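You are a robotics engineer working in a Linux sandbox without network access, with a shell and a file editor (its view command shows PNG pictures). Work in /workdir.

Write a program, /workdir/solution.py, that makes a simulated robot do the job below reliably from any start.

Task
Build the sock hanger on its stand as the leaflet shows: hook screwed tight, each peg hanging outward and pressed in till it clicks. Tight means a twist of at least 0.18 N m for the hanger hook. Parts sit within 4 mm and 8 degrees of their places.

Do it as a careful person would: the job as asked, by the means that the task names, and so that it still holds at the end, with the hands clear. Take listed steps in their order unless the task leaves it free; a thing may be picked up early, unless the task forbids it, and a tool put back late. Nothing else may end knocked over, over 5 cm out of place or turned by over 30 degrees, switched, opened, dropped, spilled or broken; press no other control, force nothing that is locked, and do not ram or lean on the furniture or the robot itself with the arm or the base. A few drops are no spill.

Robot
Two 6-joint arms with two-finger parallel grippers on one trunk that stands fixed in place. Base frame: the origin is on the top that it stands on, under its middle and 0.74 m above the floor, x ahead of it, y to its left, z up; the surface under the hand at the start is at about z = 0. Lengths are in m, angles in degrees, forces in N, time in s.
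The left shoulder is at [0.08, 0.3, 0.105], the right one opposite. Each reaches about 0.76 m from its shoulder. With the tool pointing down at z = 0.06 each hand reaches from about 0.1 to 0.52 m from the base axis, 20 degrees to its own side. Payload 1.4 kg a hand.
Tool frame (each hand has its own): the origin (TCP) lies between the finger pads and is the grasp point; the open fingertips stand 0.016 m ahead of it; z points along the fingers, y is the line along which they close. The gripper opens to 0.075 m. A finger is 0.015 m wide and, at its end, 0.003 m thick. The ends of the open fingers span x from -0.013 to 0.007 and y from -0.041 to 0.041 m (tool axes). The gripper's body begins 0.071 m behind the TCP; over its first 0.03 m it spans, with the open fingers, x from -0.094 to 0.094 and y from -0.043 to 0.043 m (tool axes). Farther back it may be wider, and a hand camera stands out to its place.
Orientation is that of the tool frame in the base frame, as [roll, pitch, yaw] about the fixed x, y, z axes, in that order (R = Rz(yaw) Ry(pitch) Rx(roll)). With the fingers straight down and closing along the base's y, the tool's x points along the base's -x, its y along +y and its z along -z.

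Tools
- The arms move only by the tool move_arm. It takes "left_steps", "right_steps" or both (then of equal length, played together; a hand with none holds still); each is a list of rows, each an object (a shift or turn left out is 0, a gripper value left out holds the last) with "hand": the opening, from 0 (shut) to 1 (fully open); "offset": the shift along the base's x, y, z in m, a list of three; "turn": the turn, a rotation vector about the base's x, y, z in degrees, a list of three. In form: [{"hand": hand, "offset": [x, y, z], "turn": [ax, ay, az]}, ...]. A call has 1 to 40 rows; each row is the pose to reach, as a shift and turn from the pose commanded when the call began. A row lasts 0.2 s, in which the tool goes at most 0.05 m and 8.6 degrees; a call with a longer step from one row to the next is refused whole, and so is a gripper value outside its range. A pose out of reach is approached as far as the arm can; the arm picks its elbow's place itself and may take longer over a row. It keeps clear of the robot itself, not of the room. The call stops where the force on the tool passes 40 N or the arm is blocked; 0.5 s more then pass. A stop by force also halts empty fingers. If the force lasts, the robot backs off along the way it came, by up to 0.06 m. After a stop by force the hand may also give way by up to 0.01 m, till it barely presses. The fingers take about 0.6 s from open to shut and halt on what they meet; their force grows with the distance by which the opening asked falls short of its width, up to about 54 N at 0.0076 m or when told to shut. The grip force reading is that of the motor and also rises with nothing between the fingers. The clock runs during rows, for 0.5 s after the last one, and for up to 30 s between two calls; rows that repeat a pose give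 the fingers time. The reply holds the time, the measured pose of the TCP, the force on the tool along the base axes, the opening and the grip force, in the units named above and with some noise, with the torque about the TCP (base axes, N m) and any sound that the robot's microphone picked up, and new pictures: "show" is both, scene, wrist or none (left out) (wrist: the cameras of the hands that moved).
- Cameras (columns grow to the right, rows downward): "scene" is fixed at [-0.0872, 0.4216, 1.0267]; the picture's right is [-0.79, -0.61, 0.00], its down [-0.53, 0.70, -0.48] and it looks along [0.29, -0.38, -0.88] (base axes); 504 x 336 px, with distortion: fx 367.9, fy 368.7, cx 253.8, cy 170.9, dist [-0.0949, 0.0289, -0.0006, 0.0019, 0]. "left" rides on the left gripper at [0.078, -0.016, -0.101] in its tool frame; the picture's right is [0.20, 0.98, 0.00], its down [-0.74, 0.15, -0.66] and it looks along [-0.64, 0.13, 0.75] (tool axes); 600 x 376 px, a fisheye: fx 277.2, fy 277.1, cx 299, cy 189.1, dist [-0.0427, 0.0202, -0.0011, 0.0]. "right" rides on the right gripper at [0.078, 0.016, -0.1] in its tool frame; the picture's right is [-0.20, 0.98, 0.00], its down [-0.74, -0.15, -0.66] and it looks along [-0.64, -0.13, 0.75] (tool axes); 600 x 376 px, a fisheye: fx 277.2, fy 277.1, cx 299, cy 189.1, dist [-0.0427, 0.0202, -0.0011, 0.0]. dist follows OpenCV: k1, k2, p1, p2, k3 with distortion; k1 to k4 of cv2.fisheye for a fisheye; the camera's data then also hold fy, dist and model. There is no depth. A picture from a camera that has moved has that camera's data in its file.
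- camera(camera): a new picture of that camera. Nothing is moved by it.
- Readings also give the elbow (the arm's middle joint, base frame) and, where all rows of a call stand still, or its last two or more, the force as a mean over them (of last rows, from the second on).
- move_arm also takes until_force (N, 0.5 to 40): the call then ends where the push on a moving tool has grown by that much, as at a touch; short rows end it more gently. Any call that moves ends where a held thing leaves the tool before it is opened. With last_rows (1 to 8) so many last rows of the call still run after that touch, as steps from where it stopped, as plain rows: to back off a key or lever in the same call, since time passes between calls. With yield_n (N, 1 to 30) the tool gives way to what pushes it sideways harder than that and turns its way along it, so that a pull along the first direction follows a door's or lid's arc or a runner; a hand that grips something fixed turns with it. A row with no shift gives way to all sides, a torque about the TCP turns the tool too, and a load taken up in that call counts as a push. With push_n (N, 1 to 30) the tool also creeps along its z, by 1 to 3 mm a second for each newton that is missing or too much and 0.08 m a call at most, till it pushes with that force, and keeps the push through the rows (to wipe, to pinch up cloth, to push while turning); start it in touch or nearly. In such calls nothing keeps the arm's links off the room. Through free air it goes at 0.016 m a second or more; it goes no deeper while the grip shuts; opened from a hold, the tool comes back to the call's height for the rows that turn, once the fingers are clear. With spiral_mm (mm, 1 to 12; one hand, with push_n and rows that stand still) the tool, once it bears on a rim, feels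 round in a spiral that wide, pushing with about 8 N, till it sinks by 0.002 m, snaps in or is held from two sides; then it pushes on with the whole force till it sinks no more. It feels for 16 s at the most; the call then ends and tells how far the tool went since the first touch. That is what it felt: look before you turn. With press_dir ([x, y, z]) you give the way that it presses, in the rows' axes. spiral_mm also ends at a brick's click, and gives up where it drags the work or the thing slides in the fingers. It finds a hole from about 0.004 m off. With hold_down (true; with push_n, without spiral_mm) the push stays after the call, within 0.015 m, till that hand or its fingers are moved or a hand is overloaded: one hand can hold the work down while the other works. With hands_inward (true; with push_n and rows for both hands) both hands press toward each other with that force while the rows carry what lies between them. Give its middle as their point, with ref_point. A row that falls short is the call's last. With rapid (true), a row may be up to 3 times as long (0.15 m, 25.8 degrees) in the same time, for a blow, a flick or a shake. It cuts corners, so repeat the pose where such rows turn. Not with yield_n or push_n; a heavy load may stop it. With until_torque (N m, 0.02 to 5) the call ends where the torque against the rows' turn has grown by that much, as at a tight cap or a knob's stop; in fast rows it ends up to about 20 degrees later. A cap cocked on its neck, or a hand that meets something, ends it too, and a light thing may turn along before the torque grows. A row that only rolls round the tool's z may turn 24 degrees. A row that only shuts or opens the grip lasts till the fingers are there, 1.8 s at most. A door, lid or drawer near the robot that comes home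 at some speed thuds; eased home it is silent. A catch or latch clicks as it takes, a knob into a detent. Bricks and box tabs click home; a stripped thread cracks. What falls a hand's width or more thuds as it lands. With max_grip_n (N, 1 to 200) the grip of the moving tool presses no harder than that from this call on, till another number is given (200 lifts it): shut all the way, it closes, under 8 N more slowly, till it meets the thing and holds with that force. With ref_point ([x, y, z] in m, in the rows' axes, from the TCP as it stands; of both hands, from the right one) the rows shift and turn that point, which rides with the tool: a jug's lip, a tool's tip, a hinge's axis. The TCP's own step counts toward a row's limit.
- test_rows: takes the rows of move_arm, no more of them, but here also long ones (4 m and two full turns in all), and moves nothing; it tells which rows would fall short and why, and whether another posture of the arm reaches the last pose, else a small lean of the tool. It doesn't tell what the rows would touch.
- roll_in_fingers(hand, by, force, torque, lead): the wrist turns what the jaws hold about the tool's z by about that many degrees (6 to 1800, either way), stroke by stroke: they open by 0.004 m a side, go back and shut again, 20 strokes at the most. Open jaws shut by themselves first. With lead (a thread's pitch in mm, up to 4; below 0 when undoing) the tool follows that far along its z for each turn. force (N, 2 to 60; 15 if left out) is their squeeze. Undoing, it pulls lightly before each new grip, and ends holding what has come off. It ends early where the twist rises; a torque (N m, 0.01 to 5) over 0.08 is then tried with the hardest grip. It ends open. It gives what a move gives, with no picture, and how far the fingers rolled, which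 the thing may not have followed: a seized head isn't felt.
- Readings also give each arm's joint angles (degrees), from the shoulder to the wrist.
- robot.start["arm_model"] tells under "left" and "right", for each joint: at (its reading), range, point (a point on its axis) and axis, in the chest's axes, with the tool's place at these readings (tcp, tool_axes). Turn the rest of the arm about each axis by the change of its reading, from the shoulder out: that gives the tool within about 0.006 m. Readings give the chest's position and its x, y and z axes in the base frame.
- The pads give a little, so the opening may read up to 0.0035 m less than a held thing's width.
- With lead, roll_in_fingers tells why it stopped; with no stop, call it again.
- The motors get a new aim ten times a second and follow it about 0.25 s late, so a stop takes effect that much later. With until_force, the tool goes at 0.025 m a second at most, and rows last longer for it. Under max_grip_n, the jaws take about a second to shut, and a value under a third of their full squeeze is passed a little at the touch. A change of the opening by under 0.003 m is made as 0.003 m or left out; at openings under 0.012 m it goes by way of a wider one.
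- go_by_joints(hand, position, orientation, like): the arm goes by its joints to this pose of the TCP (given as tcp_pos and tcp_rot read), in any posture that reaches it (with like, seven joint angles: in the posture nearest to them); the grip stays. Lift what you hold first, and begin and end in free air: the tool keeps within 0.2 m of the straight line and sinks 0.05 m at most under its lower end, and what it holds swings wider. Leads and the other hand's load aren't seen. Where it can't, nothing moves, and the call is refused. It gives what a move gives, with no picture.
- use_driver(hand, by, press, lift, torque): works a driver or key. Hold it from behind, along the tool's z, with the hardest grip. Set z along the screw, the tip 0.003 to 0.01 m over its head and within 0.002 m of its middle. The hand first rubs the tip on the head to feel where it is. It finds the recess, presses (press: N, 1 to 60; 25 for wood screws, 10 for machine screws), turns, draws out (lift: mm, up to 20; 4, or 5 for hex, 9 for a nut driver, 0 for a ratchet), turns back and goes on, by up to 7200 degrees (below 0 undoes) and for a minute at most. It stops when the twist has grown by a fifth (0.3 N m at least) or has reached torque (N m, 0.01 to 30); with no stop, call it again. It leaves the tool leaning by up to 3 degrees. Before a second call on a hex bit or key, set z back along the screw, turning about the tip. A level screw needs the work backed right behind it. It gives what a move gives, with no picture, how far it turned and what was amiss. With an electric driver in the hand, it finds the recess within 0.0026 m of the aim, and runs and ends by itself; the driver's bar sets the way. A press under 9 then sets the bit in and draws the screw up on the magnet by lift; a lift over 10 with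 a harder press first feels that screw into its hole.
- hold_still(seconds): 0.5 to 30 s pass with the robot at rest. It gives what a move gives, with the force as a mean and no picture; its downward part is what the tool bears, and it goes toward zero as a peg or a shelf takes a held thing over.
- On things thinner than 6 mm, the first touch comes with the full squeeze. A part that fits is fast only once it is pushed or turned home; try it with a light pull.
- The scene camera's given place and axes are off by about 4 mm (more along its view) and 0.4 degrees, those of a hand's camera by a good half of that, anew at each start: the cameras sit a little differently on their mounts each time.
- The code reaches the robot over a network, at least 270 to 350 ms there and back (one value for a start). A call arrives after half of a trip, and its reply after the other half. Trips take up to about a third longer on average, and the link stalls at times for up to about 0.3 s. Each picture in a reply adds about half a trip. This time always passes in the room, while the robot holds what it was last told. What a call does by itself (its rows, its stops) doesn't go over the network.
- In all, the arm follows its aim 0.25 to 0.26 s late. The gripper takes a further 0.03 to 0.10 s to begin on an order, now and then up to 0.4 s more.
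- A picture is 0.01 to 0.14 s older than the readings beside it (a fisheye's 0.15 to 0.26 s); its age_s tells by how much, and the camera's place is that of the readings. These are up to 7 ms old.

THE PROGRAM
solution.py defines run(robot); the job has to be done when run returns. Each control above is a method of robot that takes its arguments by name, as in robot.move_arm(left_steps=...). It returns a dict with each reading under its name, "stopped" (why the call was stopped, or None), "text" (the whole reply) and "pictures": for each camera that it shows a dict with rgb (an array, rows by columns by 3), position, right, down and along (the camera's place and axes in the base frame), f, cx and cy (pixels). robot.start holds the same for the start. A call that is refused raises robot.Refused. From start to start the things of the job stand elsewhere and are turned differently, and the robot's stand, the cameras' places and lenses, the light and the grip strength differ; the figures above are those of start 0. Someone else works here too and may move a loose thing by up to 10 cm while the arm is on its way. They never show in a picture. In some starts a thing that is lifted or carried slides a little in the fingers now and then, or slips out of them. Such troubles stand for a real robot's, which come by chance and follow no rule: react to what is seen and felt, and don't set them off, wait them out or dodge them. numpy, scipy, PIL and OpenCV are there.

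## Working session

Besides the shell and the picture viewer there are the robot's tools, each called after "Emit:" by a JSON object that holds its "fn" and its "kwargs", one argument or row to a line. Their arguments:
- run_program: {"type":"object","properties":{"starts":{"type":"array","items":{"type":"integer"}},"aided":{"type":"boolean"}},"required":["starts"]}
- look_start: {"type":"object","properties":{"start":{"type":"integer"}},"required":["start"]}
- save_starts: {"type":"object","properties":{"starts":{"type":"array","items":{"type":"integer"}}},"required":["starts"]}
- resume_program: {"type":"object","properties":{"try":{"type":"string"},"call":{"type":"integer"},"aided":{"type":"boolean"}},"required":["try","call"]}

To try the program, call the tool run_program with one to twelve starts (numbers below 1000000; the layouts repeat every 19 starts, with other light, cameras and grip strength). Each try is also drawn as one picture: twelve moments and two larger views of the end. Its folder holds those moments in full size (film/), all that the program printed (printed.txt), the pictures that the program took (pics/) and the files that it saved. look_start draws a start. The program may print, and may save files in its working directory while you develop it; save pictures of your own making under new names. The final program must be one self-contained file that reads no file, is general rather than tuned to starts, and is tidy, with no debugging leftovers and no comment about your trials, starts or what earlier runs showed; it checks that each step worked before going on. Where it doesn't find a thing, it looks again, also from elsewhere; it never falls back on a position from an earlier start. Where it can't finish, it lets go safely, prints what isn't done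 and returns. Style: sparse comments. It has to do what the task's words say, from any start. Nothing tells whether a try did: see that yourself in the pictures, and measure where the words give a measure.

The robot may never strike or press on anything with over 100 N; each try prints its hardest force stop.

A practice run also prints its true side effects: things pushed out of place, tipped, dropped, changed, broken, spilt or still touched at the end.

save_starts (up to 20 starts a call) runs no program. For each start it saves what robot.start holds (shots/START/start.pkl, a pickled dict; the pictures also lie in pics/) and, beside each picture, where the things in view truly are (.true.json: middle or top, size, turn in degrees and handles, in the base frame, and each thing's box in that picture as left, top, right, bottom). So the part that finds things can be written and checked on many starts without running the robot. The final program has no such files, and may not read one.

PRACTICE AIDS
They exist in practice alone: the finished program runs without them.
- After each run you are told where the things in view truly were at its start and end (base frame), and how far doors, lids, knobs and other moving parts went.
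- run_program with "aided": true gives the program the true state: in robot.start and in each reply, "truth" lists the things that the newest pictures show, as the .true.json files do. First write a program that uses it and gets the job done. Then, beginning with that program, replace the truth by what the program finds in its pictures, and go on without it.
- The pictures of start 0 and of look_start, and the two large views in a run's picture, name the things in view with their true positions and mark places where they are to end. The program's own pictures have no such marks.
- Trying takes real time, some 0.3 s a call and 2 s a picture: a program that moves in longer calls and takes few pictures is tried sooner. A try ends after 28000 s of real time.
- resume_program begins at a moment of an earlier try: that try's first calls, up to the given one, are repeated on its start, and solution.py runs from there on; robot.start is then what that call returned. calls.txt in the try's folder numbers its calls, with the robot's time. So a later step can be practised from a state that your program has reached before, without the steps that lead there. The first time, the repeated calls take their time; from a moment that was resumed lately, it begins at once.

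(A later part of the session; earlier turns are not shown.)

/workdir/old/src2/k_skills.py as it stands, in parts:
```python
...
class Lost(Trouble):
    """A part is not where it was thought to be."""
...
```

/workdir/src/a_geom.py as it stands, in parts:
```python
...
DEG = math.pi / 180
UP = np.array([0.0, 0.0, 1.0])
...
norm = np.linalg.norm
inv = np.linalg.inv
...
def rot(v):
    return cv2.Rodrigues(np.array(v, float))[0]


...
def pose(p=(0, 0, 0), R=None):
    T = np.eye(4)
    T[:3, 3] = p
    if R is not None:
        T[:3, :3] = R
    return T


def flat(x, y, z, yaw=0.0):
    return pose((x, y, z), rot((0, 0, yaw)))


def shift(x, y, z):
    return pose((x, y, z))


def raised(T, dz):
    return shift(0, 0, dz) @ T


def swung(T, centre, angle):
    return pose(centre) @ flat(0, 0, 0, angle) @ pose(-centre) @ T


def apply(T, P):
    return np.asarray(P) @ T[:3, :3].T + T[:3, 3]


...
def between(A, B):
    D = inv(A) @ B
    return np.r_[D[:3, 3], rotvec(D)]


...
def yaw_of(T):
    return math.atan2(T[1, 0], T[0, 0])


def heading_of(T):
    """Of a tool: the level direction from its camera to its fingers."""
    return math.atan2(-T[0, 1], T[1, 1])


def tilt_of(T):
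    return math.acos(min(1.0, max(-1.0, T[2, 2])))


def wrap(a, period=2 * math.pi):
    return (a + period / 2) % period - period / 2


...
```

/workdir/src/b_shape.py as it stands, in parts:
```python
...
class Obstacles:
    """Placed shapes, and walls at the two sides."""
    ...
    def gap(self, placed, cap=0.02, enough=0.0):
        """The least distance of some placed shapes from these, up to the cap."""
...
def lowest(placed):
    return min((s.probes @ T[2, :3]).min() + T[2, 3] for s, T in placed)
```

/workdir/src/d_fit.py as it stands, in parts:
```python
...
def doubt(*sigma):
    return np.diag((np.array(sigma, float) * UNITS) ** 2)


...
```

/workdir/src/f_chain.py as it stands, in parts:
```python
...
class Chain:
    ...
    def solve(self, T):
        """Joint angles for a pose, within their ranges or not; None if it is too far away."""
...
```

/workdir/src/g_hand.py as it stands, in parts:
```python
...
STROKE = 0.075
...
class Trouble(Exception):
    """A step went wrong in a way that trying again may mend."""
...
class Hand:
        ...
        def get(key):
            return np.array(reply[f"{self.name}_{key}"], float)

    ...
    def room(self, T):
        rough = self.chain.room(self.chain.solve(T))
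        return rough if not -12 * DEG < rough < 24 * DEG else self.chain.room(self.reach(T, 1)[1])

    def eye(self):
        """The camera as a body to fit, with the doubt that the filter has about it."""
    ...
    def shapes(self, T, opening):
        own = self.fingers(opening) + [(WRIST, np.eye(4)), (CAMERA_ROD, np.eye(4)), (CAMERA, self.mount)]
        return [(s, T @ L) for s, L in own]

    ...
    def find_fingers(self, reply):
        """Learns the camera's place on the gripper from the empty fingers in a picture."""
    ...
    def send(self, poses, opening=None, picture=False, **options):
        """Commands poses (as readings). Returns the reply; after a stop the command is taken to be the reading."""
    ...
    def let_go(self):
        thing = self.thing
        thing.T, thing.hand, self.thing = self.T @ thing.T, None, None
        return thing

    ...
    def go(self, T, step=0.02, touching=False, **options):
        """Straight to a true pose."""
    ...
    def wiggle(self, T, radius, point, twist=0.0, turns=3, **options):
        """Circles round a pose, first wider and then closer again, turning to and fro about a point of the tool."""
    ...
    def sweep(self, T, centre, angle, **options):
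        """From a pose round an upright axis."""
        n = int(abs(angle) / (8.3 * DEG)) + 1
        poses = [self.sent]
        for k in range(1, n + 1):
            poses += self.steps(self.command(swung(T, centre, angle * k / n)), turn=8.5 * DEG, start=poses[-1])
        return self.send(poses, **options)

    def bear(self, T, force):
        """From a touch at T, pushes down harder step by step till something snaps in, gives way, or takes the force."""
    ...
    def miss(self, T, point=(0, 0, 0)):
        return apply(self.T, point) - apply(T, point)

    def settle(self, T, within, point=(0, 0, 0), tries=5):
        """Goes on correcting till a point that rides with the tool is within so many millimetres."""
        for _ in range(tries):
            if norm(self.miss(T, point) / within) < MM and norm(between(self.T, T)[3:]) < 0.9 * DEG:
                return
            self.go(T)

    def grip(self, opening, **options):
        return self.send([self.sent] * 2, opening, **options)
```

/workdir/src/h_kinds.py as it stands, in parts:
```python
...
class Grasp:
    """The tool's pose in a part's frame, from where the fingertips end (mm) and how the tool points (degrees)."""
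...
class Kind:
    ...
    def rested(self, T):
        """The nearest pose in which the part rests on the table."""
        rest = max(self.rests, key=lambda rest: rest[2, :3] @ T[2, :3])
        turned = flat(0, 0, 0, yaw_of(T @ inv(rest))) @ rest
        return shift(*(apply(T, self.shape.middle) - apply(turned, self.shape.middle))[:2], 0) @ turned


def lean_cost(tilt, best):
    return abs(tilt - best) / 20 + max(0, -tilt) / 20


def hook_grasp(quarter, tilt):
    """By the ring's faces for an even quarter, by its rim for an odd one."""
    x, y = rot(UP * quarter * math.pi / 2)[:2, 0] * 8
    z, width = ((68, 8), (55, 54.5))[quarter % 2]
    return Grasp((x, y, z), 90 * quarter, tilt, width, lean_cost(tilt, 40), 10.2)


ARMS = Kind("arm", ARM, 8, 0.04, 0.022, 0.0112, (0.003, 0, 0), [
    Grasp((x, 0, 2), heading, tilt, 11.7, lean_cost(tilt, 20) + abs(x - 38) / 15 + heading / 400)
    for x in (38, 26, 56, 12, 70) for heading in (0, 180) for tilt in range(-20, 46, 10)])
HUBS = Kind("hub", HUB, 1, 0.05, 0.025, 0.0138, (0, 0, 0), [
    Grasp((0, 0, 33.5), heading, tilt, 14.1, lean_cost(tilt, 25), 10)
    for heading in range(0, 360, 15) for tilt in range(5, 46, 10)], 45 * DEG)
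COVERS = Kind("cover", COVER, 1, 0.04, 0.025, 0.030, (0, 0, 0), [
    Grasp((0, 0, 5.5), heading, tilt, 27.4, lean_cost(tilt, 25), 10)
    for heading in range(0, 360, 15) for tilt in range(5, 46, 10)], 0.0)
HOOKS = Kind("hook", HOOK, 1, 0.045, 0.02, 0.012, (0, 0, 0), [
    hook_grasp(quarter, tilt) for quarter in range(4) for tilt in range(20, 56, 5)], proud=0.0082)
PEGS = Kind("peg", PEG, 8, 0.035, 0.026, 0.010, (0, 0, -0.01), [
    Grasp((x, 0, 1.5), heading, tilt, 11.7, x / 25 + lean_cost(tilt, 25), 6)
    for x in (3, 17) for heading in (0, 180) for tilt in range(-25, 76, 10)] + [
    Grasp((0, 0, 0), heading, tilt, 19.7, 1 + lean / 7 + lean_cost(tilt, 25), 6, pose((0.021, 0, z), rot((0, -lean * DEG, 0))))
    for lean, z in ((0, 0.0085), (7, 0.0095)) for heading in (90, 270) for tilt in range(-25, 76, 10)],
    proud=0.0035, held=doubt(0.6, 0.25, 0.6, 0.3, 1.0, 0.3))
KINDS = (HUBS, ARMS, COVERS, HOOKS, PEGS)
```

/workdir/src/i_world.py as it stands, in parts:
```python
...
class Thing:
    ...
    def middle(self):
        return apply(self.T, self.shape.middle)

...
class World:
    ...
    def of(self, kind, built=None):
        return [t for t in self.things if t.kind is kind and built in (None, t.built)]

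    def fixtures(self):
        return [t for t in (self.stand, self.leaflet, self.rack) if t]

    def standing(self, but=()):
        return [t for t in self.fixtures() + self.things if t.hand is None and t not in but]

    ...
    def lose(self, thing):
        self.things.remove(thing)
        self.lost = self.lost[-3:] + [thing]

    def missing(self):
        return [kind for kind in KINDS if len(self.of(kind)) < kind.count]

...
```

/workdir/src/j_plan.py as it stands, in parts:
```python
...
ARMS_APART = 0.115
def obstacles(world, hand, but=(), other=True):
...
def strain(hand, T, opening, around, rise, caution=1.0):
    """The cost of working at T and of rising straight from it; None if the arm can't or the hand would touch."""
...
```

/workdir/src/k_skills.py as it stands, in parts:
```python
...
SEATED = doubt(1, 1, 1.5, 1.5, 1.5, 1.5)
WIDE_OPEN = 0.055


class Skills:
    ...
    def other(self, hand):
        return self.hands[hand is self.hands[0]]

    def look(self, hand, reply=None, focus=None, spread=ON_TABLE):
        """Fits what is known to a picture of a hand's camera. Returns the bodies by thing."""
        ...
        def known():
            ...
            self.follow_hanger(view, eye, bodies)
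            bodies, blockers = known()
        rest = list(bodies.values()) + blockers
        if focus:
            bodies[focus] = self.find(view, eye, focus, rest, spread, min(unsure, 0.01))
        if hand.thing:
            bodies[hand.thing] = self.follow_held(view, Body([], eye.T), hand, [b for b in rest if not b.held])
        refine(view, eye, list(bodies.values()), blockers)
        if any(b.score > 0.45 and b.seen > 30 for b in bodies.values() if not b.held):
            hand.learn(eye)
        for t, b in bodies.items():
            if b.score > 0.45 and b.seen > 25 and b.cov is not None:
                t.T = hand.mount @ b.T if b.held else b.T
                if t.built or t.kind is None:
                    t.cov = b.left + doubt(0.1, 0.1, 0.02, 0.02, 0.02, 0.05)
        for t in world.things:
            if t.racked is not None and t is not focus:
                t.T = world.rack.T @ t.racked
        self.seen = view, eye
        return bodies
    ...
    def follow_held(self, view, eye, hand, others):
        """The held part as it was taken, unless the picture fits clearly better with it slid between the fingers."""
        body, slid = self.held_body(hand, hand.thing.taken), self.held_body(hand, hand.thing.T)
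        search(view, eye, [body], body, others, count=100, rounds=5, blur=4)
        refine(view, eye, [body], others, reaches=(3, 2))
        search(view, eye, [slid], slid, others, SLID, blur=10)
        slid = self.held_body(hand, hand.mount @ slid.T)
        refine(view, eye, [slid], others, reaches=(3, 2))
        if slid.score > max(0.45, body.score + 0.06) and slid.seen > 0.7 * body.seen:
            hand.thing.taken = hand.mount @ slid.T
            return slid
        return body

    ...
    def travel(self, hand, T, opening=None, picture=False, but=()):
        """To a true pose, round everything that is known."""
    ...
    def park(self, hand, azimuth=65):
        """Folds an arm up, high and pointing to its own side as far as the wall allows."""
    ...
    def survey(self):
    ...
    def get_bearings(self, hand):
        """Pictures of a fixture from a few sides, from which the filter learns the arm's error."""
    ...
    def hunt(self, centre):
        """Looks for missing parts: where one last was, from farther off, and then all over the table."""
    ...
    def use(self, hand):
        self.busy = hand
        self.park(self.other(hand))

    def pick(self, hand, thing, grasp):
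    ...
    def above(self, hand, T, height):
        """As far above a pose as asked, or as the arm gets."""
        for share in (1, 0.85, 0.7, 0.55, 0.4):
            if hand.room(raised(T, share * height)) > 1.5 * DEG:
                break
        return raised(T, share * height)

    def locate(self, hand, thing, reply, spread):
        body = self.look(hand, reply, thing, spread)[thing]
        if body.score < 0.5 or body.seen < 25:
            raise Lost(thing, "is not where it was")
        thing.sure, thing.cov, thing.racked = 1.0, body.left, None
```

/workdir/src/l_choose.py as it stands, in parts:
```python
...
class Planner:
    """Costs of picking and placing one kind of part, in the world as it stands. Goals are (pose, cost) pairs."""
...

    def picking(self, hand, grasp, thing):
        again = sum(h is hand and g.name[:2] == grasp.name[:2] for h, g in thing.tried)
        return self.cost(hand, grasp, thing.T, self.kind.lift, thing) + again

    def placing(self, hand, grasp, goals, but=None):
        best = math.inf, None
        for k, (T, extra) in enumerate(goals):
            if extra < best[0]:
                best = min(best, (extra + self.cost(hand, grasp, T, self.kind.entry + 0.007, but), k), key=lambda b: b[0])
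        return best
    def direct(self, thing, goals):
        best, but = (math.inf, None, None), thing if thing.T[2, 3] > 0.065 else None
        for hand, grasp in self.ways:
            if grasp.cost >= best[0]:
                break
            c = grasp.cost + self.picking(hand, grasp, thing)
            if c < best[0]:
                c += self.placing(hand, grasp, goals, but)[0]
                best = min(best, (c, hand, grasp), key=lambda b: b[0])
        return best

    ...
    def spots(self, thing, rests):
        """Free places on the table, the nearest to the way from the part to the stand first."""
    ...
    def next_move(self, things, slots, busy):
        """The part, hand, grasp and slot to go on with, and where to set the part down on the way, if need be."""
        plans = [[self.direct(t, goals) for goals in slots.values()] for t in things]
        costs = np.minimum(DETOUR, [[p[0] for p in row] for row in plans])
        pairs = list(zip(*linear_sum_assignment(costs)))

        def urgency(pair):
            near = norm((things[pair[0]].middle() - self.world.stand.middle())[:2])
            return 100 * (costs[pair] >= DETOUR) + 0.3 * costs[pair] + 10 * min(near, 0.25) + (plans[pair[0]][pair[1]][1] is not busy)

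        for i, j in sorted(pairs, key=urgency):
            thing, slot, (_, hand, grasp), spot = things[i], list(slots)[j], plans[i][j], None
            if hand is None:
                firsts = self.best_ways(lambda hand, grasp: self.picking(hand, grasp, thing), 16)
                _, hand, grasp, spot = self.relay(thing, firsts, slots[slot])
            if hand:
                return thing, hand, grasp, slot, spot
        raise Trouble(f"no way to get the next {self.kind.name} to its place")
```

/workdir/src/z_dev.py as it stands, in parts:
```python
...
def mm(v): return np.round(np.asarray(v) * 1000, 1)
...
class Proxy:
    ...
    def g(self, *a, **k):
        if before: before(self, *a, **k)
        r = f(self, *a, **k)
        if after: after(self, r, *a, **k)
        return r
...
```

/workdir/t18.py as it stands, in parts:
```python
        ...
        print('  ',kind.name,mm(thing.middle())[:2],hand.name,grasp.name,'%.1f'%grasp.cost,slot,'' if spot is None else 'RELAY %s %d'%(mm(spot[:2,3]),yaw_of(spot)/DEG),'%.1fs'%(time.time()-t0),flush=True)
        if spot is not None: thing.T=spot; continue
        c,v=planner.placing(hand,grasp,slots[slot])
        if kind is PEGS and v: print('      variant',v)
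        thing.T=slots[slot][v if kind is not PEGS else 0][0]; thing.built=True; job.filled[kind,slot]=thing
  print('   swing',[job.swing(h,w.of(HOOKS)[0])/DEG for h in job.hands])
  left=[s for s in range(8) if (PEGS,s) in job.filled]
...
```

View /tmp/a.png

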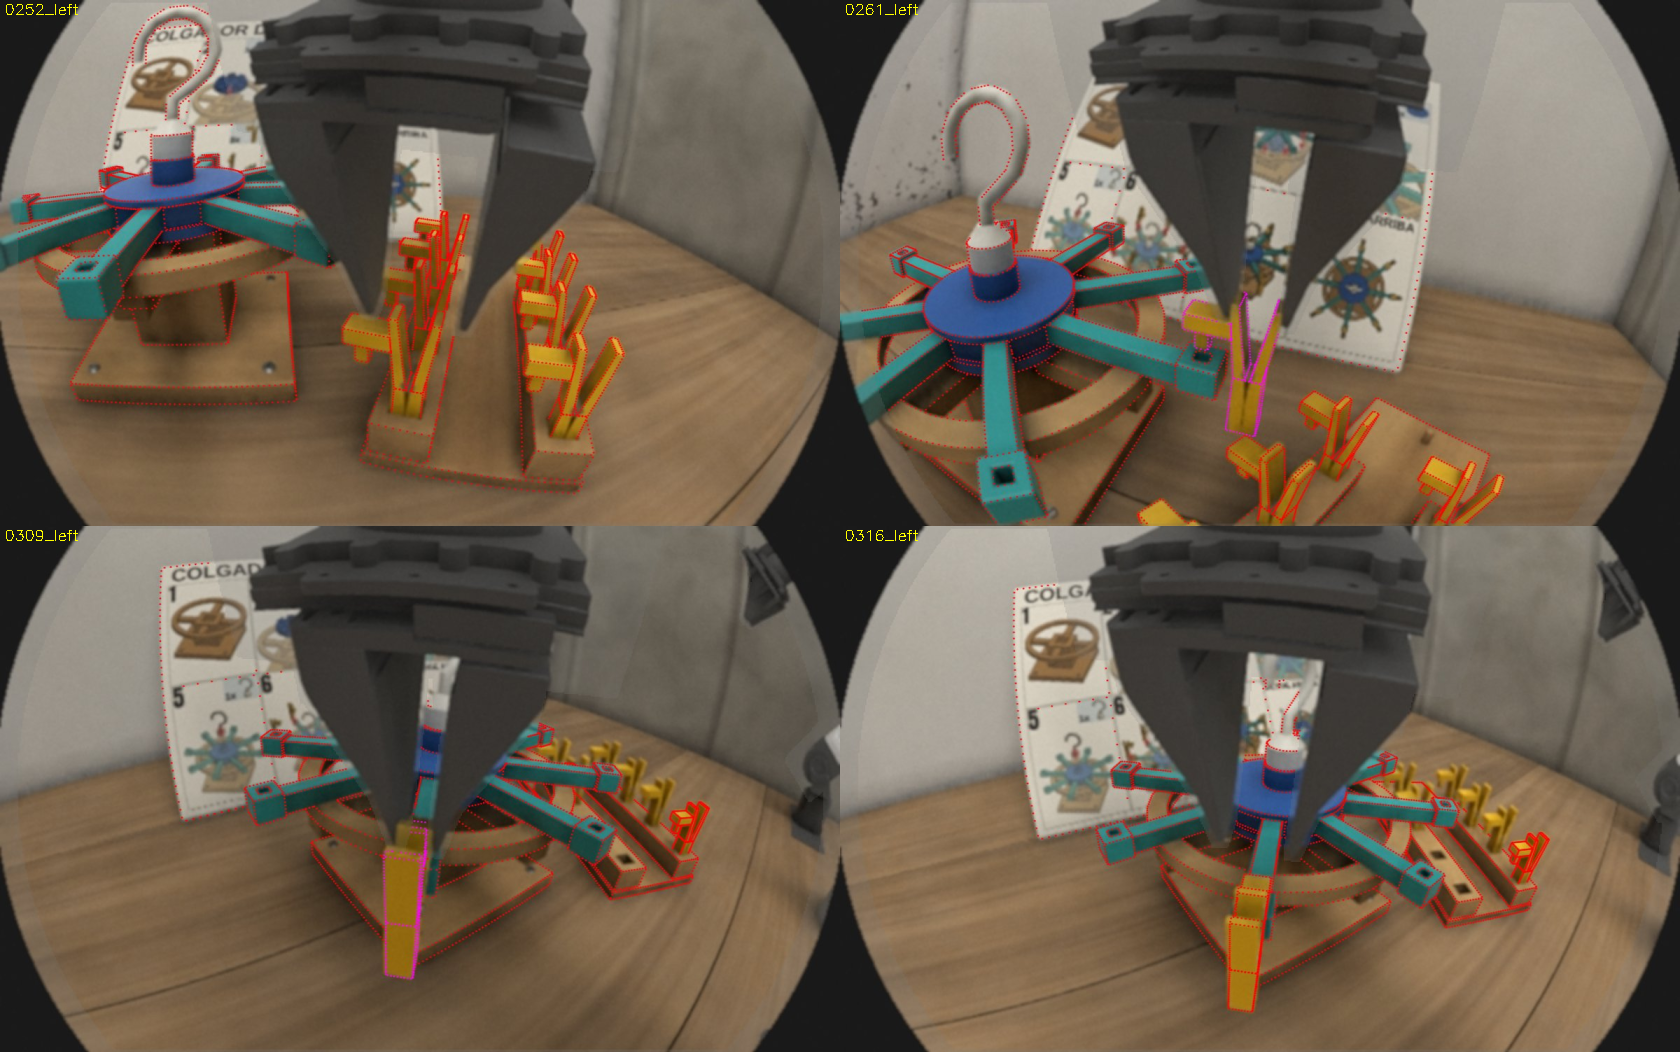

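```bash
cd /workdir && cat > ed.py <<'EOF'
def sub(path, old, new, count=1):
    path='/workdir/src/'+path if '/' not in path else path
    s=open(path).read()
    assert s.count(old)>=1, (path, old)
    if count==1: assert s.count(old)==1, (path, old, s.count(old))
    open(path,'w').write(s.replace(old,new))
EOF
python3 - <<'EOF'
from ed import sub
k='k_skills.py'
sub(k,'''        if slid.score > max(0.45, body.score + 0.06) and slid.seen > 0.7 * body.seen:''','''        if slid.score > max(FITS, body.score + 0.04 + 4 / (slid.seen + 1)) and slid.seen > 0.6 * body.seen:''')
sub(k,'''WIDE_OPEN = 0.055
''','''WIDE_OPEN = 0.055
FITS = 0.44
''')
sub(k,'''        if any(b.score > 0.45 and b.seen > 30''','''        if any(b.score > FITS and b.seen > 30''')
sub(k,'''            if b.score > 0.45 and b.seen > 25 and''','''            if b.score > FITS and b.seen > 25 and''')
sub(k,'''        if body.score < 0.5 or body.seen < 25:''','''        if body.score <= FITS or body.seen <= 25:''')

l='l_choose.py'
sub(l,'''    def picking(self, hand, grasp, thing):
        again = sum(h is hand and g.name[:2] == grasp.name[:2] for h, g in thing.tried)
        return self.cost(hand, grasp, thing.T, self.kind.lift, thing) + again

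    def placing(self, hand, grasp, goals, but=None):
        best = math.inf, None
        for k, (T, extra) in enumerate(goals):
            if extra < best[0]:
''','''    def in_the_way(self, T):
        """The loose things that a part would touch as it is lowered to T."""
        if T.tobytes() not in self.known:
            path = [(self.kind.shape, raised(T, dz)) for dz in (0, 0.01, 0.02)]
            self.known[T.tobytes()] = {t for t in self.world.things if not t.built and t.hand is None
                                       and Obstacles([(t.shape, t.T)]).gap(path, 0.006) < 0.005 * self.caution}
        return self.known[T.tobytes()]

    def picking(self, hand, grasp, thing):
        again = sum(h is hand and g.name[:2] == grasp.name[:2] for h, g in thing.tried)
        return self.cost(hand, grasp, thing.T, self.kind.lift, thing) + again

    def placing(self, hand, grasp, goals, thing):
        best, but = (math.inf, None), thing if thing.hand is None and thing.T[2, 3] > 0.065 else None
        for k, (T, extra) in enumerate(goals):
            if extra < best[0] and self.in_the_way(T) <= {thing}:
''')
sub(l,'''        best, but = (math.inf, None, None), thing if thing.T[2, 3] > 0.065 else None
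''','''        best = math.inf, None, None
''')
sub(l,'''                c += self.placing(hand, grasp, goals, but)[0]''','''                c += self.placing(hand, grasp, goals, thing)[0]''')
EOF
cat > src/m_job.py <<'EOF'


# ---------------------------------------------------------------- putting parts in their places

class Builder(Skills):
    def __init__(self, robot):
        super().__init__(robot)
        self.filled, self.twist = {}, 0.0

    def place(self, kind, slot):
        """Where a part belongs, going by the parts under it as they were last seen."""
        if kind is HUBS:
            return self.world.stand.T @ shift(0, 0, 0.070)
        hub = self.filled[HUBS, 0].T
        hub = flat(*hub[:3, 3], yaw_of(hub))
        if kind is ARMS:
            return hub @ flat(0, 0, 0.020, slot * 45 * DEG) @ shift(0.030, 0, 0)
        if kind is PEGS:
            arm = self.filled[ARMS, slot].T
            return flat(*apply(arm, (0.0905, 0, 0.0145)), yaw_of(arm))
        return hub @ shift(0, 0, 0.032 if kind is COVERS else 0.050)

    def variants(self, kind):
        """The ways in which a part may be offered to its place, with their costs."""
        if kind is PEGS:
            return [(np.eye(4), 0.0), (pose((-0.0004, 0, 0), rot((0, -5 * DEG, 0))), 2.0)]
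        count, phase = {HUBS: (4, self.twist), COVERS: (12, 0), HOOKS: (24, 0)}.get(kind, (1, 0))
        return [(flat(0, 0, 0, phase + k * 2 * math.pi / count), 0.0) for k in range(count)]

    def goals(self, kind, slot):
        return [(self.place(kind, slot) @ V, extra) for V, extra in self.variants(kind)]

    def empty(self, kind):
        return [slot for slot in range(kind.count) if (kind, slot) not in self.filled]

    def bearing(self, hand):
        x, y = (self.world.stand.T[:3, 3] - hand.chain.base)[:2]
        return math.atan2(y, x)

    def proud(self, hand, place):
        tip = hand.thing.kind.tip
        return (apply(hand.T @ hand.thing.T, tip) - apply(place, tip))[2]

    def seat(self, hand, place):
        """Lowers the held part into its place, or lifts it out again; place() tells where that now is."""
        thing = hand.thing
        kind = thing.kind

        def tool(dz):
            return raised(place() @ inv(thing.T), dz)

        def height(reply):
            self.look(hand, reply)
            return self.proud(hand, place())

        away = between(hand.T, tool(kind.entry))
        if norm(away[:3]) > 0.015 or norm(away[3:]) > 8 * DEG:
            height(self.travel(hand, self.above(hand, tool(kind.entry), 0.012), picture=True))
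        height(hand.go(tool(kind.entry + 0.005), picture=True))
        tip = apply(thing.T, kind.tip)
        hand.settle(tool(kind.entry + 0.004), (0.7, 0.7, 3), tip)
        level, reach = kind.entry, 0.0055
        for _ in range(8):
            dz, drift = max(level - reach, kind.proud - 0.002), np.zeros(3)
            now = height(hand.go(tool(dz), 0.003, True, picture=True))
            for radius, turns in ((0.0025, 3), (0.0045, 6)):
                if now > max(level - 0.002, kind.proud + 0.0015):
                    now = height(hand.wiggle(pose(-drift) @ tool(dz), radius, tip, 1.5 * DEG, turns, picture=True))
                    drift = np.clip(0.7 * hand.miss(tool(dz), tip), -0.002, 0.002) * (1, 1, 0)
            if now < kind.proud + 0.0015:
                return True
            if now > level - 0.002:
                break
            level, reach = now, 0.009
        hand.go(self.above(hand, tool(kind.entry), 0.009), 0.005)
        return False

    def fit(self, hand, slot):
        """Brings the held part home. The hub's square foot can't be seen, so it is tried both ways round."""
        thing = hand.thing
        kind = thing.kind
        for _ in range(6 if kind in (HUBS, PEGS) else 4):
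            grasp, goals = thing.hold(), self.goals(kind, slot)
            if kind is HOOKS:
                goals = [(T, abs(wrap(heading_of(T @ grasp.T) - self.bearing(hand) - 45 * DEG)) / (15 * DEG)) for T, _ in goals]
            choice = Planner(self.world, kind, 0.2).placing(hand, grasp, goals, thing)[1]
            if choice is None:
                break
            variant = self.variants(kind)[choice][0]
            if self.seat(hand, lambda: self.place(kind, slot) @ variant):
                return
            self.twist = 45 * DEG - self.twist
        raise Trouble(f"the {kind.name} does not go in")

    def start_thread(self, hand):
        """Gives the hook its first part turn, as far round as the hand gets."""
        T, centre, angle = raised(hand.T, -0.0015), self.place(HOOKS, 0)[:3, 3], 0.0
        while angle > -100 * DEG and hand.room(raised(swung(T, centre, angle - 10 * DEG), 0.012)) > 3 * DEG:
            angle -= 10 * DEG
        hand.sweep(T, centre, angle)

    def release(self, hand, spread=SEATED):
        """Lets go, rises and looks how the part has come to rest."""
        grasp = hand.thing.grasp
        hand.send([hand.read])
        thing = hand.let_go()
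        hand.grip(grasp.open)
        reply = hand.go(self.above(hand, hand.T, 0.03), 0.01, picture=True)
        thing.askew = True
        self.locate(hand, thing, reply, spread)
        return thing

    def set_down(self, hand, spot):
        """A standing peg is leant a little toward its block, so that it can't rock over that way as it settles."""
        thing = hand.thing
        if thing.kind is PEGS and tilt_of(spot) < DEG:
            spot = spot @ shift(0.014, 0, -0.052) @ pose(R=rot((0, -1.5 * DEG, 0))) @ shift(-0.014, 0, 0.052)
        self.look(hand, self.travel(hand, self.above(hand, spot @ inv(thing.T), 0.018), picture=True))
        T = spot @ inv(thing.T)
        hand.go(raised(T, 0.007))
        hand.settle(raised(T, 0.006), (3, 3, 2), tries=2)
        hand.go(raised(T, -0.004), 0.003, True)
        self.release(hand, doubt(2, 2, 1.5, 1.5, 1.5, 2))
        thing.T, thing.askew = thing.kind.rested(thing.T), False

    def put_aside(self, hand):
        thing, planner = hand.thing, Planner(self.world, hand.thing.kind, 0.5)
        hand.go(self.above(hand, hand.T, 0.02))
        grasp = thing.hold()
        for spot in planner.spots(thing, thing.kind.rests):
            if planner.cost(hand, grasp, spot, 0.03) < 2.5:
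                return self.set_down(hand, spot)
        raise Trouble(f"no room to set the {thing.kind.name} down")

    def is_home(self, thing, slot):
        kind = thing.kind
        D = inv(self.place(kind, slot)) @ thing.T
        turned = kind in (ARMS, PEGS) and abs(yaw_of(D)) > 8 * DEG
        return norm(D[:2, 3]) < 0.003 and abs(D[2, 3]) < kind.proud + 0.003 and tilt_of(D) < 8 * DEG and not turned

    def adopt(self, kind):
        """Counts as built the parts that are seen to sit in their places. Tells whether there were any."""
        found = [(slot, t) for slot in self.empty(kind) for t in self.world.of(kind, False) if self.is_home(t, slot)]
        for slot, thing in found:
            thing.built, thing.cov, thing.tried, self.filled[kind, slot] = True, SEATED if thing.cov is None else thing.cov, [], thing
        return bool(found)

    def step(self, kind):
        """Moves one part of a kind to its place, or to where it can be taken better."""
        if self.adopt(kind):
            return
        slots = {slot: self.goals(kind, slot) for slot in self.empty(kind)}
        thing, hand, grasp, slot, spot = Planner(self.world, kind).next_move(self.world.of(kind, False), slots, self.busy)
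        thing.tried.append((hand, grasp))
        self.use(hand)
        self.pick(hand, thing, grasp)
        if spot is not None:
            return self.set_down(hand, spot)
        self.fit(hand, slot)
        if kind is HOOKS:
            self.start_thread(hand)
        self.release(hand)
        if not self.adopt(kind):
            raise Trouble(f"the {kind.name} does not sit right")
EOF
cat > src/n_fasten.py <<'EOF'


# ---------------------------------------------------------------- screwing the hook on, pressing the pegs in

QUARTER = math.pi / 2
WRENCH = [hook_grasp(quarter, 50) for quarter in range(4)]
PITCH = 0.0015
TIGHT = 0.42  # N m as read: the 0.18 asked for, the joints' friction and a margin
PUSHES = [Grasp((0, 0, 0), heading, tilt, 0, lean_cost(tilt, 15), 0,
                shift(*(rot(UP * heading * DEG) @ (0.006 * math.cos(tilt * DEG) * np.sign(tilt + 1), 0, 0.0072))) @ shift(0.001, 0, 0))
          for heading in range(0, 360, 30) for tilt in range(-10, 71, 10)]
HOLDS = [Grasp(rot(UP * (heading + side) * DEG) @ (-27, 0, 3.8), heading, tilt, 0, lean_cost(tilt, 50) + abs(side) / 100, 0)
         for heading in range(0, 360, 15) for side in (0, 50, -50) for tilt in range(30, 81, 10)]


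def upright(T):
    return flat(*T[:3, 3], yaw_of(T))


class Fastener(Builder):
    def swing(self, hand):
        """How far to either side of its bearing a hand can swing round the hook."""
        hook = self.filled[HOOKS, 0]
        around = obstacles(self.world, hand, [hook], False)
        for half in range(0, 56, 4):
            for side in (1, -1):
                T = flat(*hook.T[:3, 3], self.bearing(hand) + side * half * DEG) @ WRENCH[0].T
                if hand.room(T) < 3 * DEG or around.gap(hand.shapes(T, STROKE)) < 0.008:
                    return (half - 4) * DEG
        return 52 * DEG

    @contextlib.contextmanager
    def wrench_hand(self):
        """The hand that gets farthest round the hook; it lets go and rises whatever happens."""
        hand = max(self.hands, key=lambda h: (self.swing(h), h is self.busy))
        self.use(hand)
        try:
            yield hand
        finally:
            hand.send([hand.read])
            hand.grip(STROKE)
            hand.go(self.above(hand, hand.T, 0.02))

    def straddle(self, hand, high, near, check):
        """Puts the open fingers round the hook's ring, heading at most a quarter turn short of high."""
        hook = self.filled[HOOKS, 0]
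        heading = high - (high - yaw_of(hook.T)) % QUARTER
        grasp = WRENCH[round((heading - yaw_of(hook.T)) / QUARTER) % 4]
        T, centre = upright(hook.T) @ grasp.T, hook.T[:3, 3]
        if near:
            turn = wrap(heading - heading_of(hand.T))
            reply = hand.sweep(swung(T, centre, -turn), centre, turn, opening=STROKE, picture=check)
        else:
            reply = self.travel(hand, T, STROKE, check)
        if check:
            self.locate(hand, hook, reply, doubt(1, 1, 1, 1.5, 1.5, 2 if near else 4))
            T = upright(hook.T) @ grasp.T
            hand.settle(T, (1.2, 1.2, 3), tries=2)
        return T, grasp

    def tighten(self, hand, T, grasp, low):
        """Turns on in small steps with the hardest grip. Tells whether the hook took the twist."""
        centre, firm = self.filled[HOOKS, 0].T[:3, 3], 0
        angle = wrap(heading_of(hand.T) - heading_of(T))
        while firm < 2 and angle > wrap(low - heading_of(T)) and hand.opening < grasp.width + 0.004:
            hand.sweep(swung(T, centre, angle), centre, -6 * DEG, opening=0.0)
            angle, firm = angle - 6 * DEG, firm + 1 if hand.torque[2] > TIGHT else 0
        hand.send([hand.read])
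        hand.grip(STROKE)
        return firm == 2

    def screw(self):
        """Quarter turns, gripping the ring by its faces and by its rim in turn."""
        hook = self.filled[HOOKS, 0]
        with self.wrench_hand() as hand:
            high = self.bearing(hand) + self.swing(hand)
            low, stiff = high - 100 * DEG, False
            for stroke in range(45):
                T, grasp = self.straddle(hand, high, stroke > 0, stiff or stroke % 3 == 0)
                before = heading_of(hand.T)
                reply = hand.sweep(T, hook.T[:3, 3], wrap(low - heading_of(T)), opening=grasp.width - 0.004, until_torque=0.3)
                stiff = bool(reply["stopped"]) or hand.torque[2] > 0.3
                tight = stiff and self.tighten(hand, T, grasp, low)
                turned = wrap(heading_of(hand.T) - before)
                hook.T = flat(*hook.T[:2, 3], hook.T[2, 3] + PITCH * turned / (2 * math.pi), yaw_of(hook.T) + turned)
                if tight:
                    self.locate(hand, hook, None, doubt(1, 1, 1.5, 1.5, 1.5, 4))
                    if hook.T[2, 3] > self.place(HOOKS, 0)[2, 3] + 0.003:
                        raise Trouble("the hook is stiff before it is down")
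                    hook.fast = True
                    return
        raise Trouble("the hook does not get tight")

    def skew(self):
        """How far the hanger has turned in the play that it has in the stand."""
        heads = [apply(inv(self.world.stand.T) @ arm.T, (0.0905, 0, 0)) for arm in self.world.of(ARMS)]
        return float(np.mean([wrap(math.atan2(y, x), 45 * DEG) for x, y, _ in heads]))

    def straighten(self):
        """Turns the hanger, by its hook, to the middle of that play."""
        if abs(self.skew()) < 1.0 * DEG:
            return
        with self.wrench_hand() as hand:
            T, grasp = self.straddle(hand, self.bearing(hand) + 45 * DEG, False, True)
            centre, angle = self.filled[HOOKS, 0].T[:3, 3], 0.0
            self.look(hand, hand.grip(grasp.width - 0.003, picture=True))
            for _ in range(4):
                if abs(self.skew()) > 0.6 * DEG and abs(hand.torque[2]) < 0.2:
                    angle -= np.clip(self.skew(), -2 * DEG, 2 * DEG)
                    self.look(hand, hand.go(swung(T, centre, angle), touching=True, picture=True))

    def pushes(self, hand, slot):
        """The ways for a hand to press a peg: cost, grasp, and the hand's shapes and bones there."""
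        peg, around, ways = self.filled[PEGS, slot], obstacles(self.world, hand, other=False), []
        far = max(0.0, norm((peg.T[:3, 3] - hand.chain.base)[:2]) - 0.35)
        for grasp in PUSHES:
            T = raised(upright(peg.T) @ grasp.T, 0.003)
            cost = strain(hand, T, 0.0, around, 0.015)
            if cost is not None and hand.room(raised(T, -0.05 - 0.25 * far)) > DEG:
                q = hand.chain.solve(T)
                again = sum(1 + (g.name[1] == grasp.name[1]) for h, g in peg.tried if h is hand)
                ways.append((cost + grasp.cost + 0.3 * abs(q[5]) + 15 * far + again, grasp, hand.shapes(T, 0.0), hand.bones(q)))
        return sorted(ways, key=lambda w: w[0])[:12]

    def plan_pressing(self, slots):
        """The hand to press, the pose in which the other holds the hanger down, and a grasp for each slot it is to do."""
        ways = {(hand, slot): self.pushes(hand, slot) for hand in self.hands for slot in slots}
        plans, least = [], dict.fromkeys(slots, math.inf)
        for hand in self.hands:
            holder = self.other(hand)
            around, holds = obstacles(self.world, holder, other=False), []
            for grasp in HOLDS if any(ways[hand, slot] for slot in slots) else ():
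                T = self.place(COVERS, 0) @ grasp.T
                cost = strain(holder, raised(T, 0.003), 0.0, around, 0.02)
                if cost is not None:
                    holds.append((cost + grasp.cost, T))
            for cost, T in sorted(holds, key=lambda h: h[0])[:30]:
                body, bones, chosen = Obstacles(holder.shapes(T, 0.0)), holder.bones(holder.chain.solve(T)), {}
                for slot in slots:
                    for way in ways[hand, slot]:
                        if cdist(way[3], bones).min() > ARMS_APART and body.gap(way[2], 0.031, 0.03) > 0.03:
                            chosen[slot], least[slot] = way, min(least[slot], way[0])
                            break
                plans.append((cost, hand, T, chosen))
        best = -math.inf, None
        for cost, hand, T, chosen in plans:
            good = {slot: way for slot, way in chosen.items() if way[0] < least[slot] + 1.5}
            worth = sum(4 + least[slot] - way[0] for slot, way in good.items()) - cost
            if good and worth > best[0]:
                best = worth, (hand, T, {slot: way[1] for slot, way in good.items()})
        if best[1] is None:
            raise Trouble("no way to press the last pegs")
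        return best[1]

    def hold_down(self, hand, T):
        local = inv(self.place(COVERS, 0)) @ T
        self.look(hand, self.travel(hand, self.above(hand, T, 0.02), 0.0, picture=True))
        T = self.place(COVERS, 0) @ local
        hand.go(raised(T, 0.005))
        hand.bear(T, 4.0)

    def press(self, hand, slot, grasp):
        """Pushes on a peg's block with the shut fingers till it snaps in."""
        peg = self.filled[PEGS, slot]

        def tool():
            place = self.place(PEGS, slot)
            return flat(*place[:2, 3], max(peg.T[2, 3], place[2, 3] + 0.002), yaw_of(place)) @ grasp.T

        peg.tried.append((hand, grasp))
        self.locate(hand, peg, self.travel(hand, self.above(hand, tool(), 0.018), 0.0, picture=True), SEATED)
        if not self.is_home(peg, slot):
            raise Lost(peg, "does not sit right")
        hand.go(raised(tool(), 0.005))
        hand.settle(raised(tool(), 0.004), (1, 1, 3), apply(inv(grasp.T), (0, 0, 0.0072)), 2)
        snaps = hand.snaps
        try:
            hand.bear(tool(), 30.0)
        finally:
            hand.send(hand.steps(hand.read))
            reply = hand.go(self.above(hand, hand.T, 0.02), 0.01, picture=True)
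        peg.fast = hand.snaps > snaps
        self.look(hand, reply)

    def press_pegs(self):
        """One hand holds the hanger down, or it would tip; the other presses the pegs that it gets at."""
        hand, hold, grasps = self.plan_pressing([slot for slot in range(PEGS.count) if not self.filled[PEGS, slot].fast])
        holder = self.other(hand)
        self.use(holder)
        try:
            self.hold_down(holder, hold)
            for slot in sorted(grasps, key=lambda slot: wrap(yaw_of(self.place(PEGS, slot)) - heading_of(hold))):
                self.press(hand, slot, grasps[slot])
        finally:
            holder.go(self.above(holder, holder.T, 0.025), 0.01)
        self.use(holder)
        if not all(self.filled[PEGS, slot].fast for slot in grasps):
            raise Trouble("a peg did not click")
EOF
cat > src/o_run.py <<'EOF'


# ---------------------------------------------------------------- the whole job

class Job(Fastener):
    def __init__(self, robot):
        super().__init__(robot)
        self.ready = self.straight = False
        self.hunts = 0

    def begin(self):
        self.survey()
        if len(self.world.fixtures()) < 3:
            raise Trouble("the stand, the leaflet or the peg rack can't be found")
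        for hand in self.hands:
            self.park(hand)
        for hand in self.hands:
            self.use(hand)
            self.get_bearings(hand)
        self.ready = True

    def to_do(self):
        """What is left, in the leaflet's order: words, action and arguments."""
        steps = [] if self.ready else [("finding the parts", self.begin)]
        for kind in KINDS:
            if self.empty(kind):
                steps.append((f"placing {len(self.empty(kind))} {kind.name}(s)", self.step, kind))
            loose = kind.count - sum(t.fast for t in self.world.of(kind))
            if kind is HOOKS and loose:
                steps.append(("tightening the hook", self.screw))
            if kind is PEGS and loose:
                steps.append((f"pressing {loose} peg(s) in", self.press_pegs))
        return steps if self.straight else steps + [("straightening the hanger", self.finish)]

    def finish(self):
        self.straighten()
        self.straight = True

    def recover(self):
        """Frees the hands and looks for what is missing."""
        for hand in self.hands:
            if hand.thing:
                self.put_aside(hand)
        if self.ready and self.world.missing() and self.hunts < 3:
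            self.hunt((self.world.lost or [self.world.stand])[-1].middle())
            self.hunts = self.hunts + 1 if self.world.missing() else 0

    def work(self):
        failures = 0
        for _ in range(90):
            if not self.to_do() or failures > 8:
                return
            try:
                self.recover()
                _, action, *args = self.to_do()[0]
                action(*args)
                failures = 0
            except Trouble as trouble:
                failures += 1
                print(f"Setback: {trouble}.")
                if isinstance(trouble, Lost):
                    self.world.lose(trouble.thing)
                    self.filled = {key: t for key, t in self.filled.items() if t is not trouble.thing}
                    self.hunts = 0

    def leave(self):
        """Sets down whatever is held and takes the hands away."""
        for hand in sorted(self.hands, key=lambda h: h is not self.busy):
            for _ in range(3):
                with contextlib.suppress(Trouble):
                    if hand.thing:
                        self.put_aside(hand)
                    self.park(hand)
                    break
            if hand.thing:
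                with contextlib.suppress(Trouble):
                    hand.go(raised(hand.T, -lowest([(hand.thing.shape, hand.T @ hand.thing.T)])), 0.005, True, until_force=6)
                hand.grip(STROKE)
                with contextlib.suppress(Trouble):
                    hand.go(self.above(hand, hand.T, 0.06))


def run(robot):
    job = Job(robot)
    for hand in job.hands:
        hand.find_fingers(robot.start)
    try:
        job.work()
    finally:
        job.leave()
    left = [step[0] for step in job.to_do()]
    print("Not done: " + ", ".join(left) + "." if left else "The sock hanger is built.")
EOF
python3 - <<'EOF'
from ed import sub
sub('l_choose.py','''        plans = [[self.direct(t, goals) for goals in slots.values()] for t in things]
''','''        if not things:
            raise Trouble(f"a {self.kind.name} can't be found")
        plans = [[self.direct(t, goals) for goals in slots.values()] for t in things]
''')
sub('/workdir/t18.py','planner.placing(hand,grasp,slots[slot])','planner.placing(hand,grasp,slots[slot],thing)')
sub('/workdir/t18.py','job.swing(h,w.of(HOOKS)[0])','job.swing(h)')
sub('/workdir/t18.py',"        if spot is not None: thing.T=spot; continue","""        g=Obstacles((t.shape,t.T) for t in w.standing([thing]) if t is not w.rack).gap([(thing.shape,raised(thing.T,dz)) for dz in (0.01,0.02,kind.lift)],0.01,-1)
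        if g<0.006: print('      LIFT GAP',mm(g))
        if spot is not None: thing.T=spot; continue""")
EOF
(SKIP=1 python3 t18.py 0 1 2 3 4 5 6 7 8 9 > /tmp/d1.txt 2>&1 &  SKIP=1 python3 t18.py 10 11 12 13 14 15 16 17 18 > /tmp/d2.txt 2>&1; wait); cat /tmp/d1.txt /tmp/d2.txt | grep -E 'layout|FAIL|LIFT|press|swing|Error|variant' | cut -c1-210
```

```text
layout 0
   swing [52.0, 52.0]
   press left hold at [  0.2 -39.9 119.6] 90 60 {0: (300, 40), 1: (270, 20), 2: (240, 10), 3: (180, 10), 4: (90, 10)} 5.0s
   press right hold at [  9.7  37.  121.1] -105 50 {5: (180, 20), 6: (120, 20), 7: (90, 20)} 3.0s
layout 1
   swing [52.0, 52.0]
   press left hold at [ -0.1 -39.9 119.6] 90 60 {0: (300, 30), 1: (270, 20), 2: (240, 10), 3: (180, 10), 4: (90, 10)} 4.8s
   press right hold at [  0.1  38.2 121.1] -90 50 {5: (210, 20), 6: (120, 20), 7: (90, 30)} 2.8s
layout 2
      LIFT GAP 1.9
      variant 1
   swing [52.0, -4.0]
   press left hold at [ -0.1 -39.9 119.6] 90 60 {0: (300, 30), 1: (270, 20), 2: (270, 10), 3: (240, 10), 4: (240, 20)} 4.0s
   press left hold at [-37.7   2.2 117.7] 30 70 {6: (120, 20), 7: (60, 20)} 2.5s
   press right hold at [-27.   27.1 121.1] -45 50 {5: (180, 40)} 2.1s
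layout 3
   swing [52.0, 52.0]
   press left hold at [ -0.1 -39.9 119.6] 90 60 {0: (300, 40), 1: (270, 20), 2: (240, 10), 3: (180, 10), 4: (90, 10)} 4.8s
   press right hold at [ 10.   36.9 121.1] -105 50 {5: (180, 20), 6: (120, 20), 7: (90, 20)} 2.9s
layout 4
   swing [52.0, 52.0]
   press left hold at [  0.2 -39.9 119.6] 90 60 {0: (300, 30), 1: (270, 20), 2: (240, 10), 3: (180, 10), 4: (90, 10)} 4.9s
   press right hold at [  9.7  37.  121.1] -105 50 {5: (180, 20), 6: (120, 20), 7: (90, 30)} 2.8s
layout 5
      variant 1
   swing [52.0, 52.0]
   press left hold at [  0.3 -39.9 119.6] 90 60 {0: (300, 40), 1: (270, 20), 2: (240, 10), 3: (180, 10), 4: (90, 10)} 5.1s
   press right hold at [  9.6  37.  121.1] -105 50 {5: (180, 20), 6: (120, 20), 7: (90, 30)} 3.1s
layout 6
   swing [52.0, 52.0]
   press left hold at [ -0.4 -39.9 119.6] 89 60 {0: (300, 30), 1: (270, 20), 2: (240, 10), 3: (180, 10), 4: (90, 10)} 5.0s
   press right hold at [  0.3  38.2 121.1] -91 50 {5: (210, 20), 6: (120, 20), 7: (90, 30)} 3.0s
layout 7
   swing [52.0, 52.0]
   press left hold at [  0.3 -39.9 119.6] 90 60 {0: (300, 40), 1: (270, 20), 2: (240, 20), 3: (180, 10), 4: (90, 20)} 5.0s
   press right hold at [  9.7  37.  121.1] -105 50 {5: (180, 20), 6: (120, 20), 7: (90, 30)} 2.9s
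layout 8
   swing [52.0, 52.0]
   press left hold at [  0.2 -39.9 119.6] 90 60 {0: (300, 30), 1: (270, 20), 2: (240, 10), 3: (180, 10), 4: (90, 10)} 5.5s
   press right hold at [ -0.2  38.2 121.1] -90 50 {5: (210, 20), 6: (120, 20), 7: (90, 30)} 3.2s
layout 9
   swing [52.0, 52.0]
   press left hold at [ -0.1 -39.9 119.6] 90 60 {0: (300, 30), 1: (270, 20), 2: (240, 10), 3: (180, 10), 4: (90, 10)} 5.2s
   press right hold at [ 10.   36.9 121.1] -105 50 {5: (180, 20), 6: (120, 20), 7: (90, 30)} 3.0s
layout 10
   swing [52.0, 52.0]
   press left hold at [ -0.1 -39.9 119.6] 90 60 {0: (300, 40), 1: (270, 20), 2: (240, 20), 3: (180, 10), 4: (90, 20)} 4.9s
   press right hold at [ 10.   36.9 121.1] -105 50 {5: (180, 20), 6: (120, 20), 7: (90, 20)} 3.0s
layout 11
   swing [52.0, 52.0]
   press left hold at [  0.  -39.9 119.6] 90 60 {0: (300, 40), 1: (270, 20), 2: (240, 10), 3: (180, 10), 4: (90, 10)} 4.8s
   press right hold at [  9.8  36.9 121.1] -105 50 {5: (180, 20), 6: (120, 20), 7: (90, 20)} 2.9s
layout 12
      variant 1
   swing [52.0, -4.0]
   press left hold at [  0.3 -39.9 119.6] 90 60 {0: (300, 30), 1: (270, 20), 2: (270, 10), 3: (240, 10), 4: (240, 20)} 4.3s
   press left hold at [-37.7   1.8 117.7] 30 70 {6: (120, 20), 7: (60, 20)} 2.8s
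   press right hold at [-27.2  26.8 121.1] -45 50 {5: (180, 40)} 1.8s
layout 13
   swing [52.0, -4.0]
   press left hold at [-28.4 -28.1 119.6] 45 60 {0: (300, 30), 1: (270, 20), 2: (270, 10), 3: (240, 10), 7: (90, 30)} 4.0s
   press left hold at [ 28.  -25.3 117.7] 105 70 {4: (180, 20), 5: (60, 10)} 2.9s
   press left hold at [-37.7   2.3 117.7] 30 70 {6: (120, 20)} 1.9s
layout 14
   swing [52.0, 52.0]
   press left hold at [  0.1 -39.9 119.6] 90 60 {0: (300, 40), 1: (270, 20), 2: (240, 10), 3: (180, 10), 4: (90, 10)} 5.7s
   press right hold at [  9.8  36.9 121.1] -105 50 {5: (180, 20), 6: (120, 20), 7: (90, 20)} 3.5s
layout 15
   swing [52.0, 52.0]
   press left hold at [ -0.  -39.9 119.6] 90 60 {0: (300, 30), 1: (270, 20), 2: (240, 10), 3: (180, 10), 4: (90, 10)} 5.2s
   press right hold at [  0.   38.2 121.1] -90 50 {5: (210, 20), 6: (120, 20), 7: (90, 30)} 3.0s
layout 16
   swing [52.0, 52.0]
   press left hold at [ -0.4 -39.9 119.6] 89 60 {0: (300, 40), 1: (270, 20), 2: (240, 10), 3: (180, 10), 4: (90, 10)} 5.2s
   press right hold at [ 10.3  36.8 121.1] -106 50 {5: (180, 20), 6: (120, 20), 7: (90, 20)} 3.2s
layout 17
   swing [52.0, 52.0]
   press left hold at [  0.2 -39.9 119.6] 90 60 {0: (300, 30), 1: (270, 20), 2: (240, 10), 3: (180, 10), 4: (90, 10)} 4.9s
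   press right hold at [ -0.2  38.2 121.1] -90 50 {5: (210, 20), 6: (120, 20), 7: (90, 30)} 3.0s
layout 18
   swing [52.0, 52.0]
   press left hold at [ -0.2 -39.9 119.6] 90 60 {0: (300, 40), 1: (270, 20), 2: (240, 10), 3: (180, 10), 4: (90, 10)} 5.1s
   press right hold at [ 10.1  36.9 121.1] -105 50 {5: (180, 20), 6: (120, 20), 7: (90, 20)} 2.9s
```

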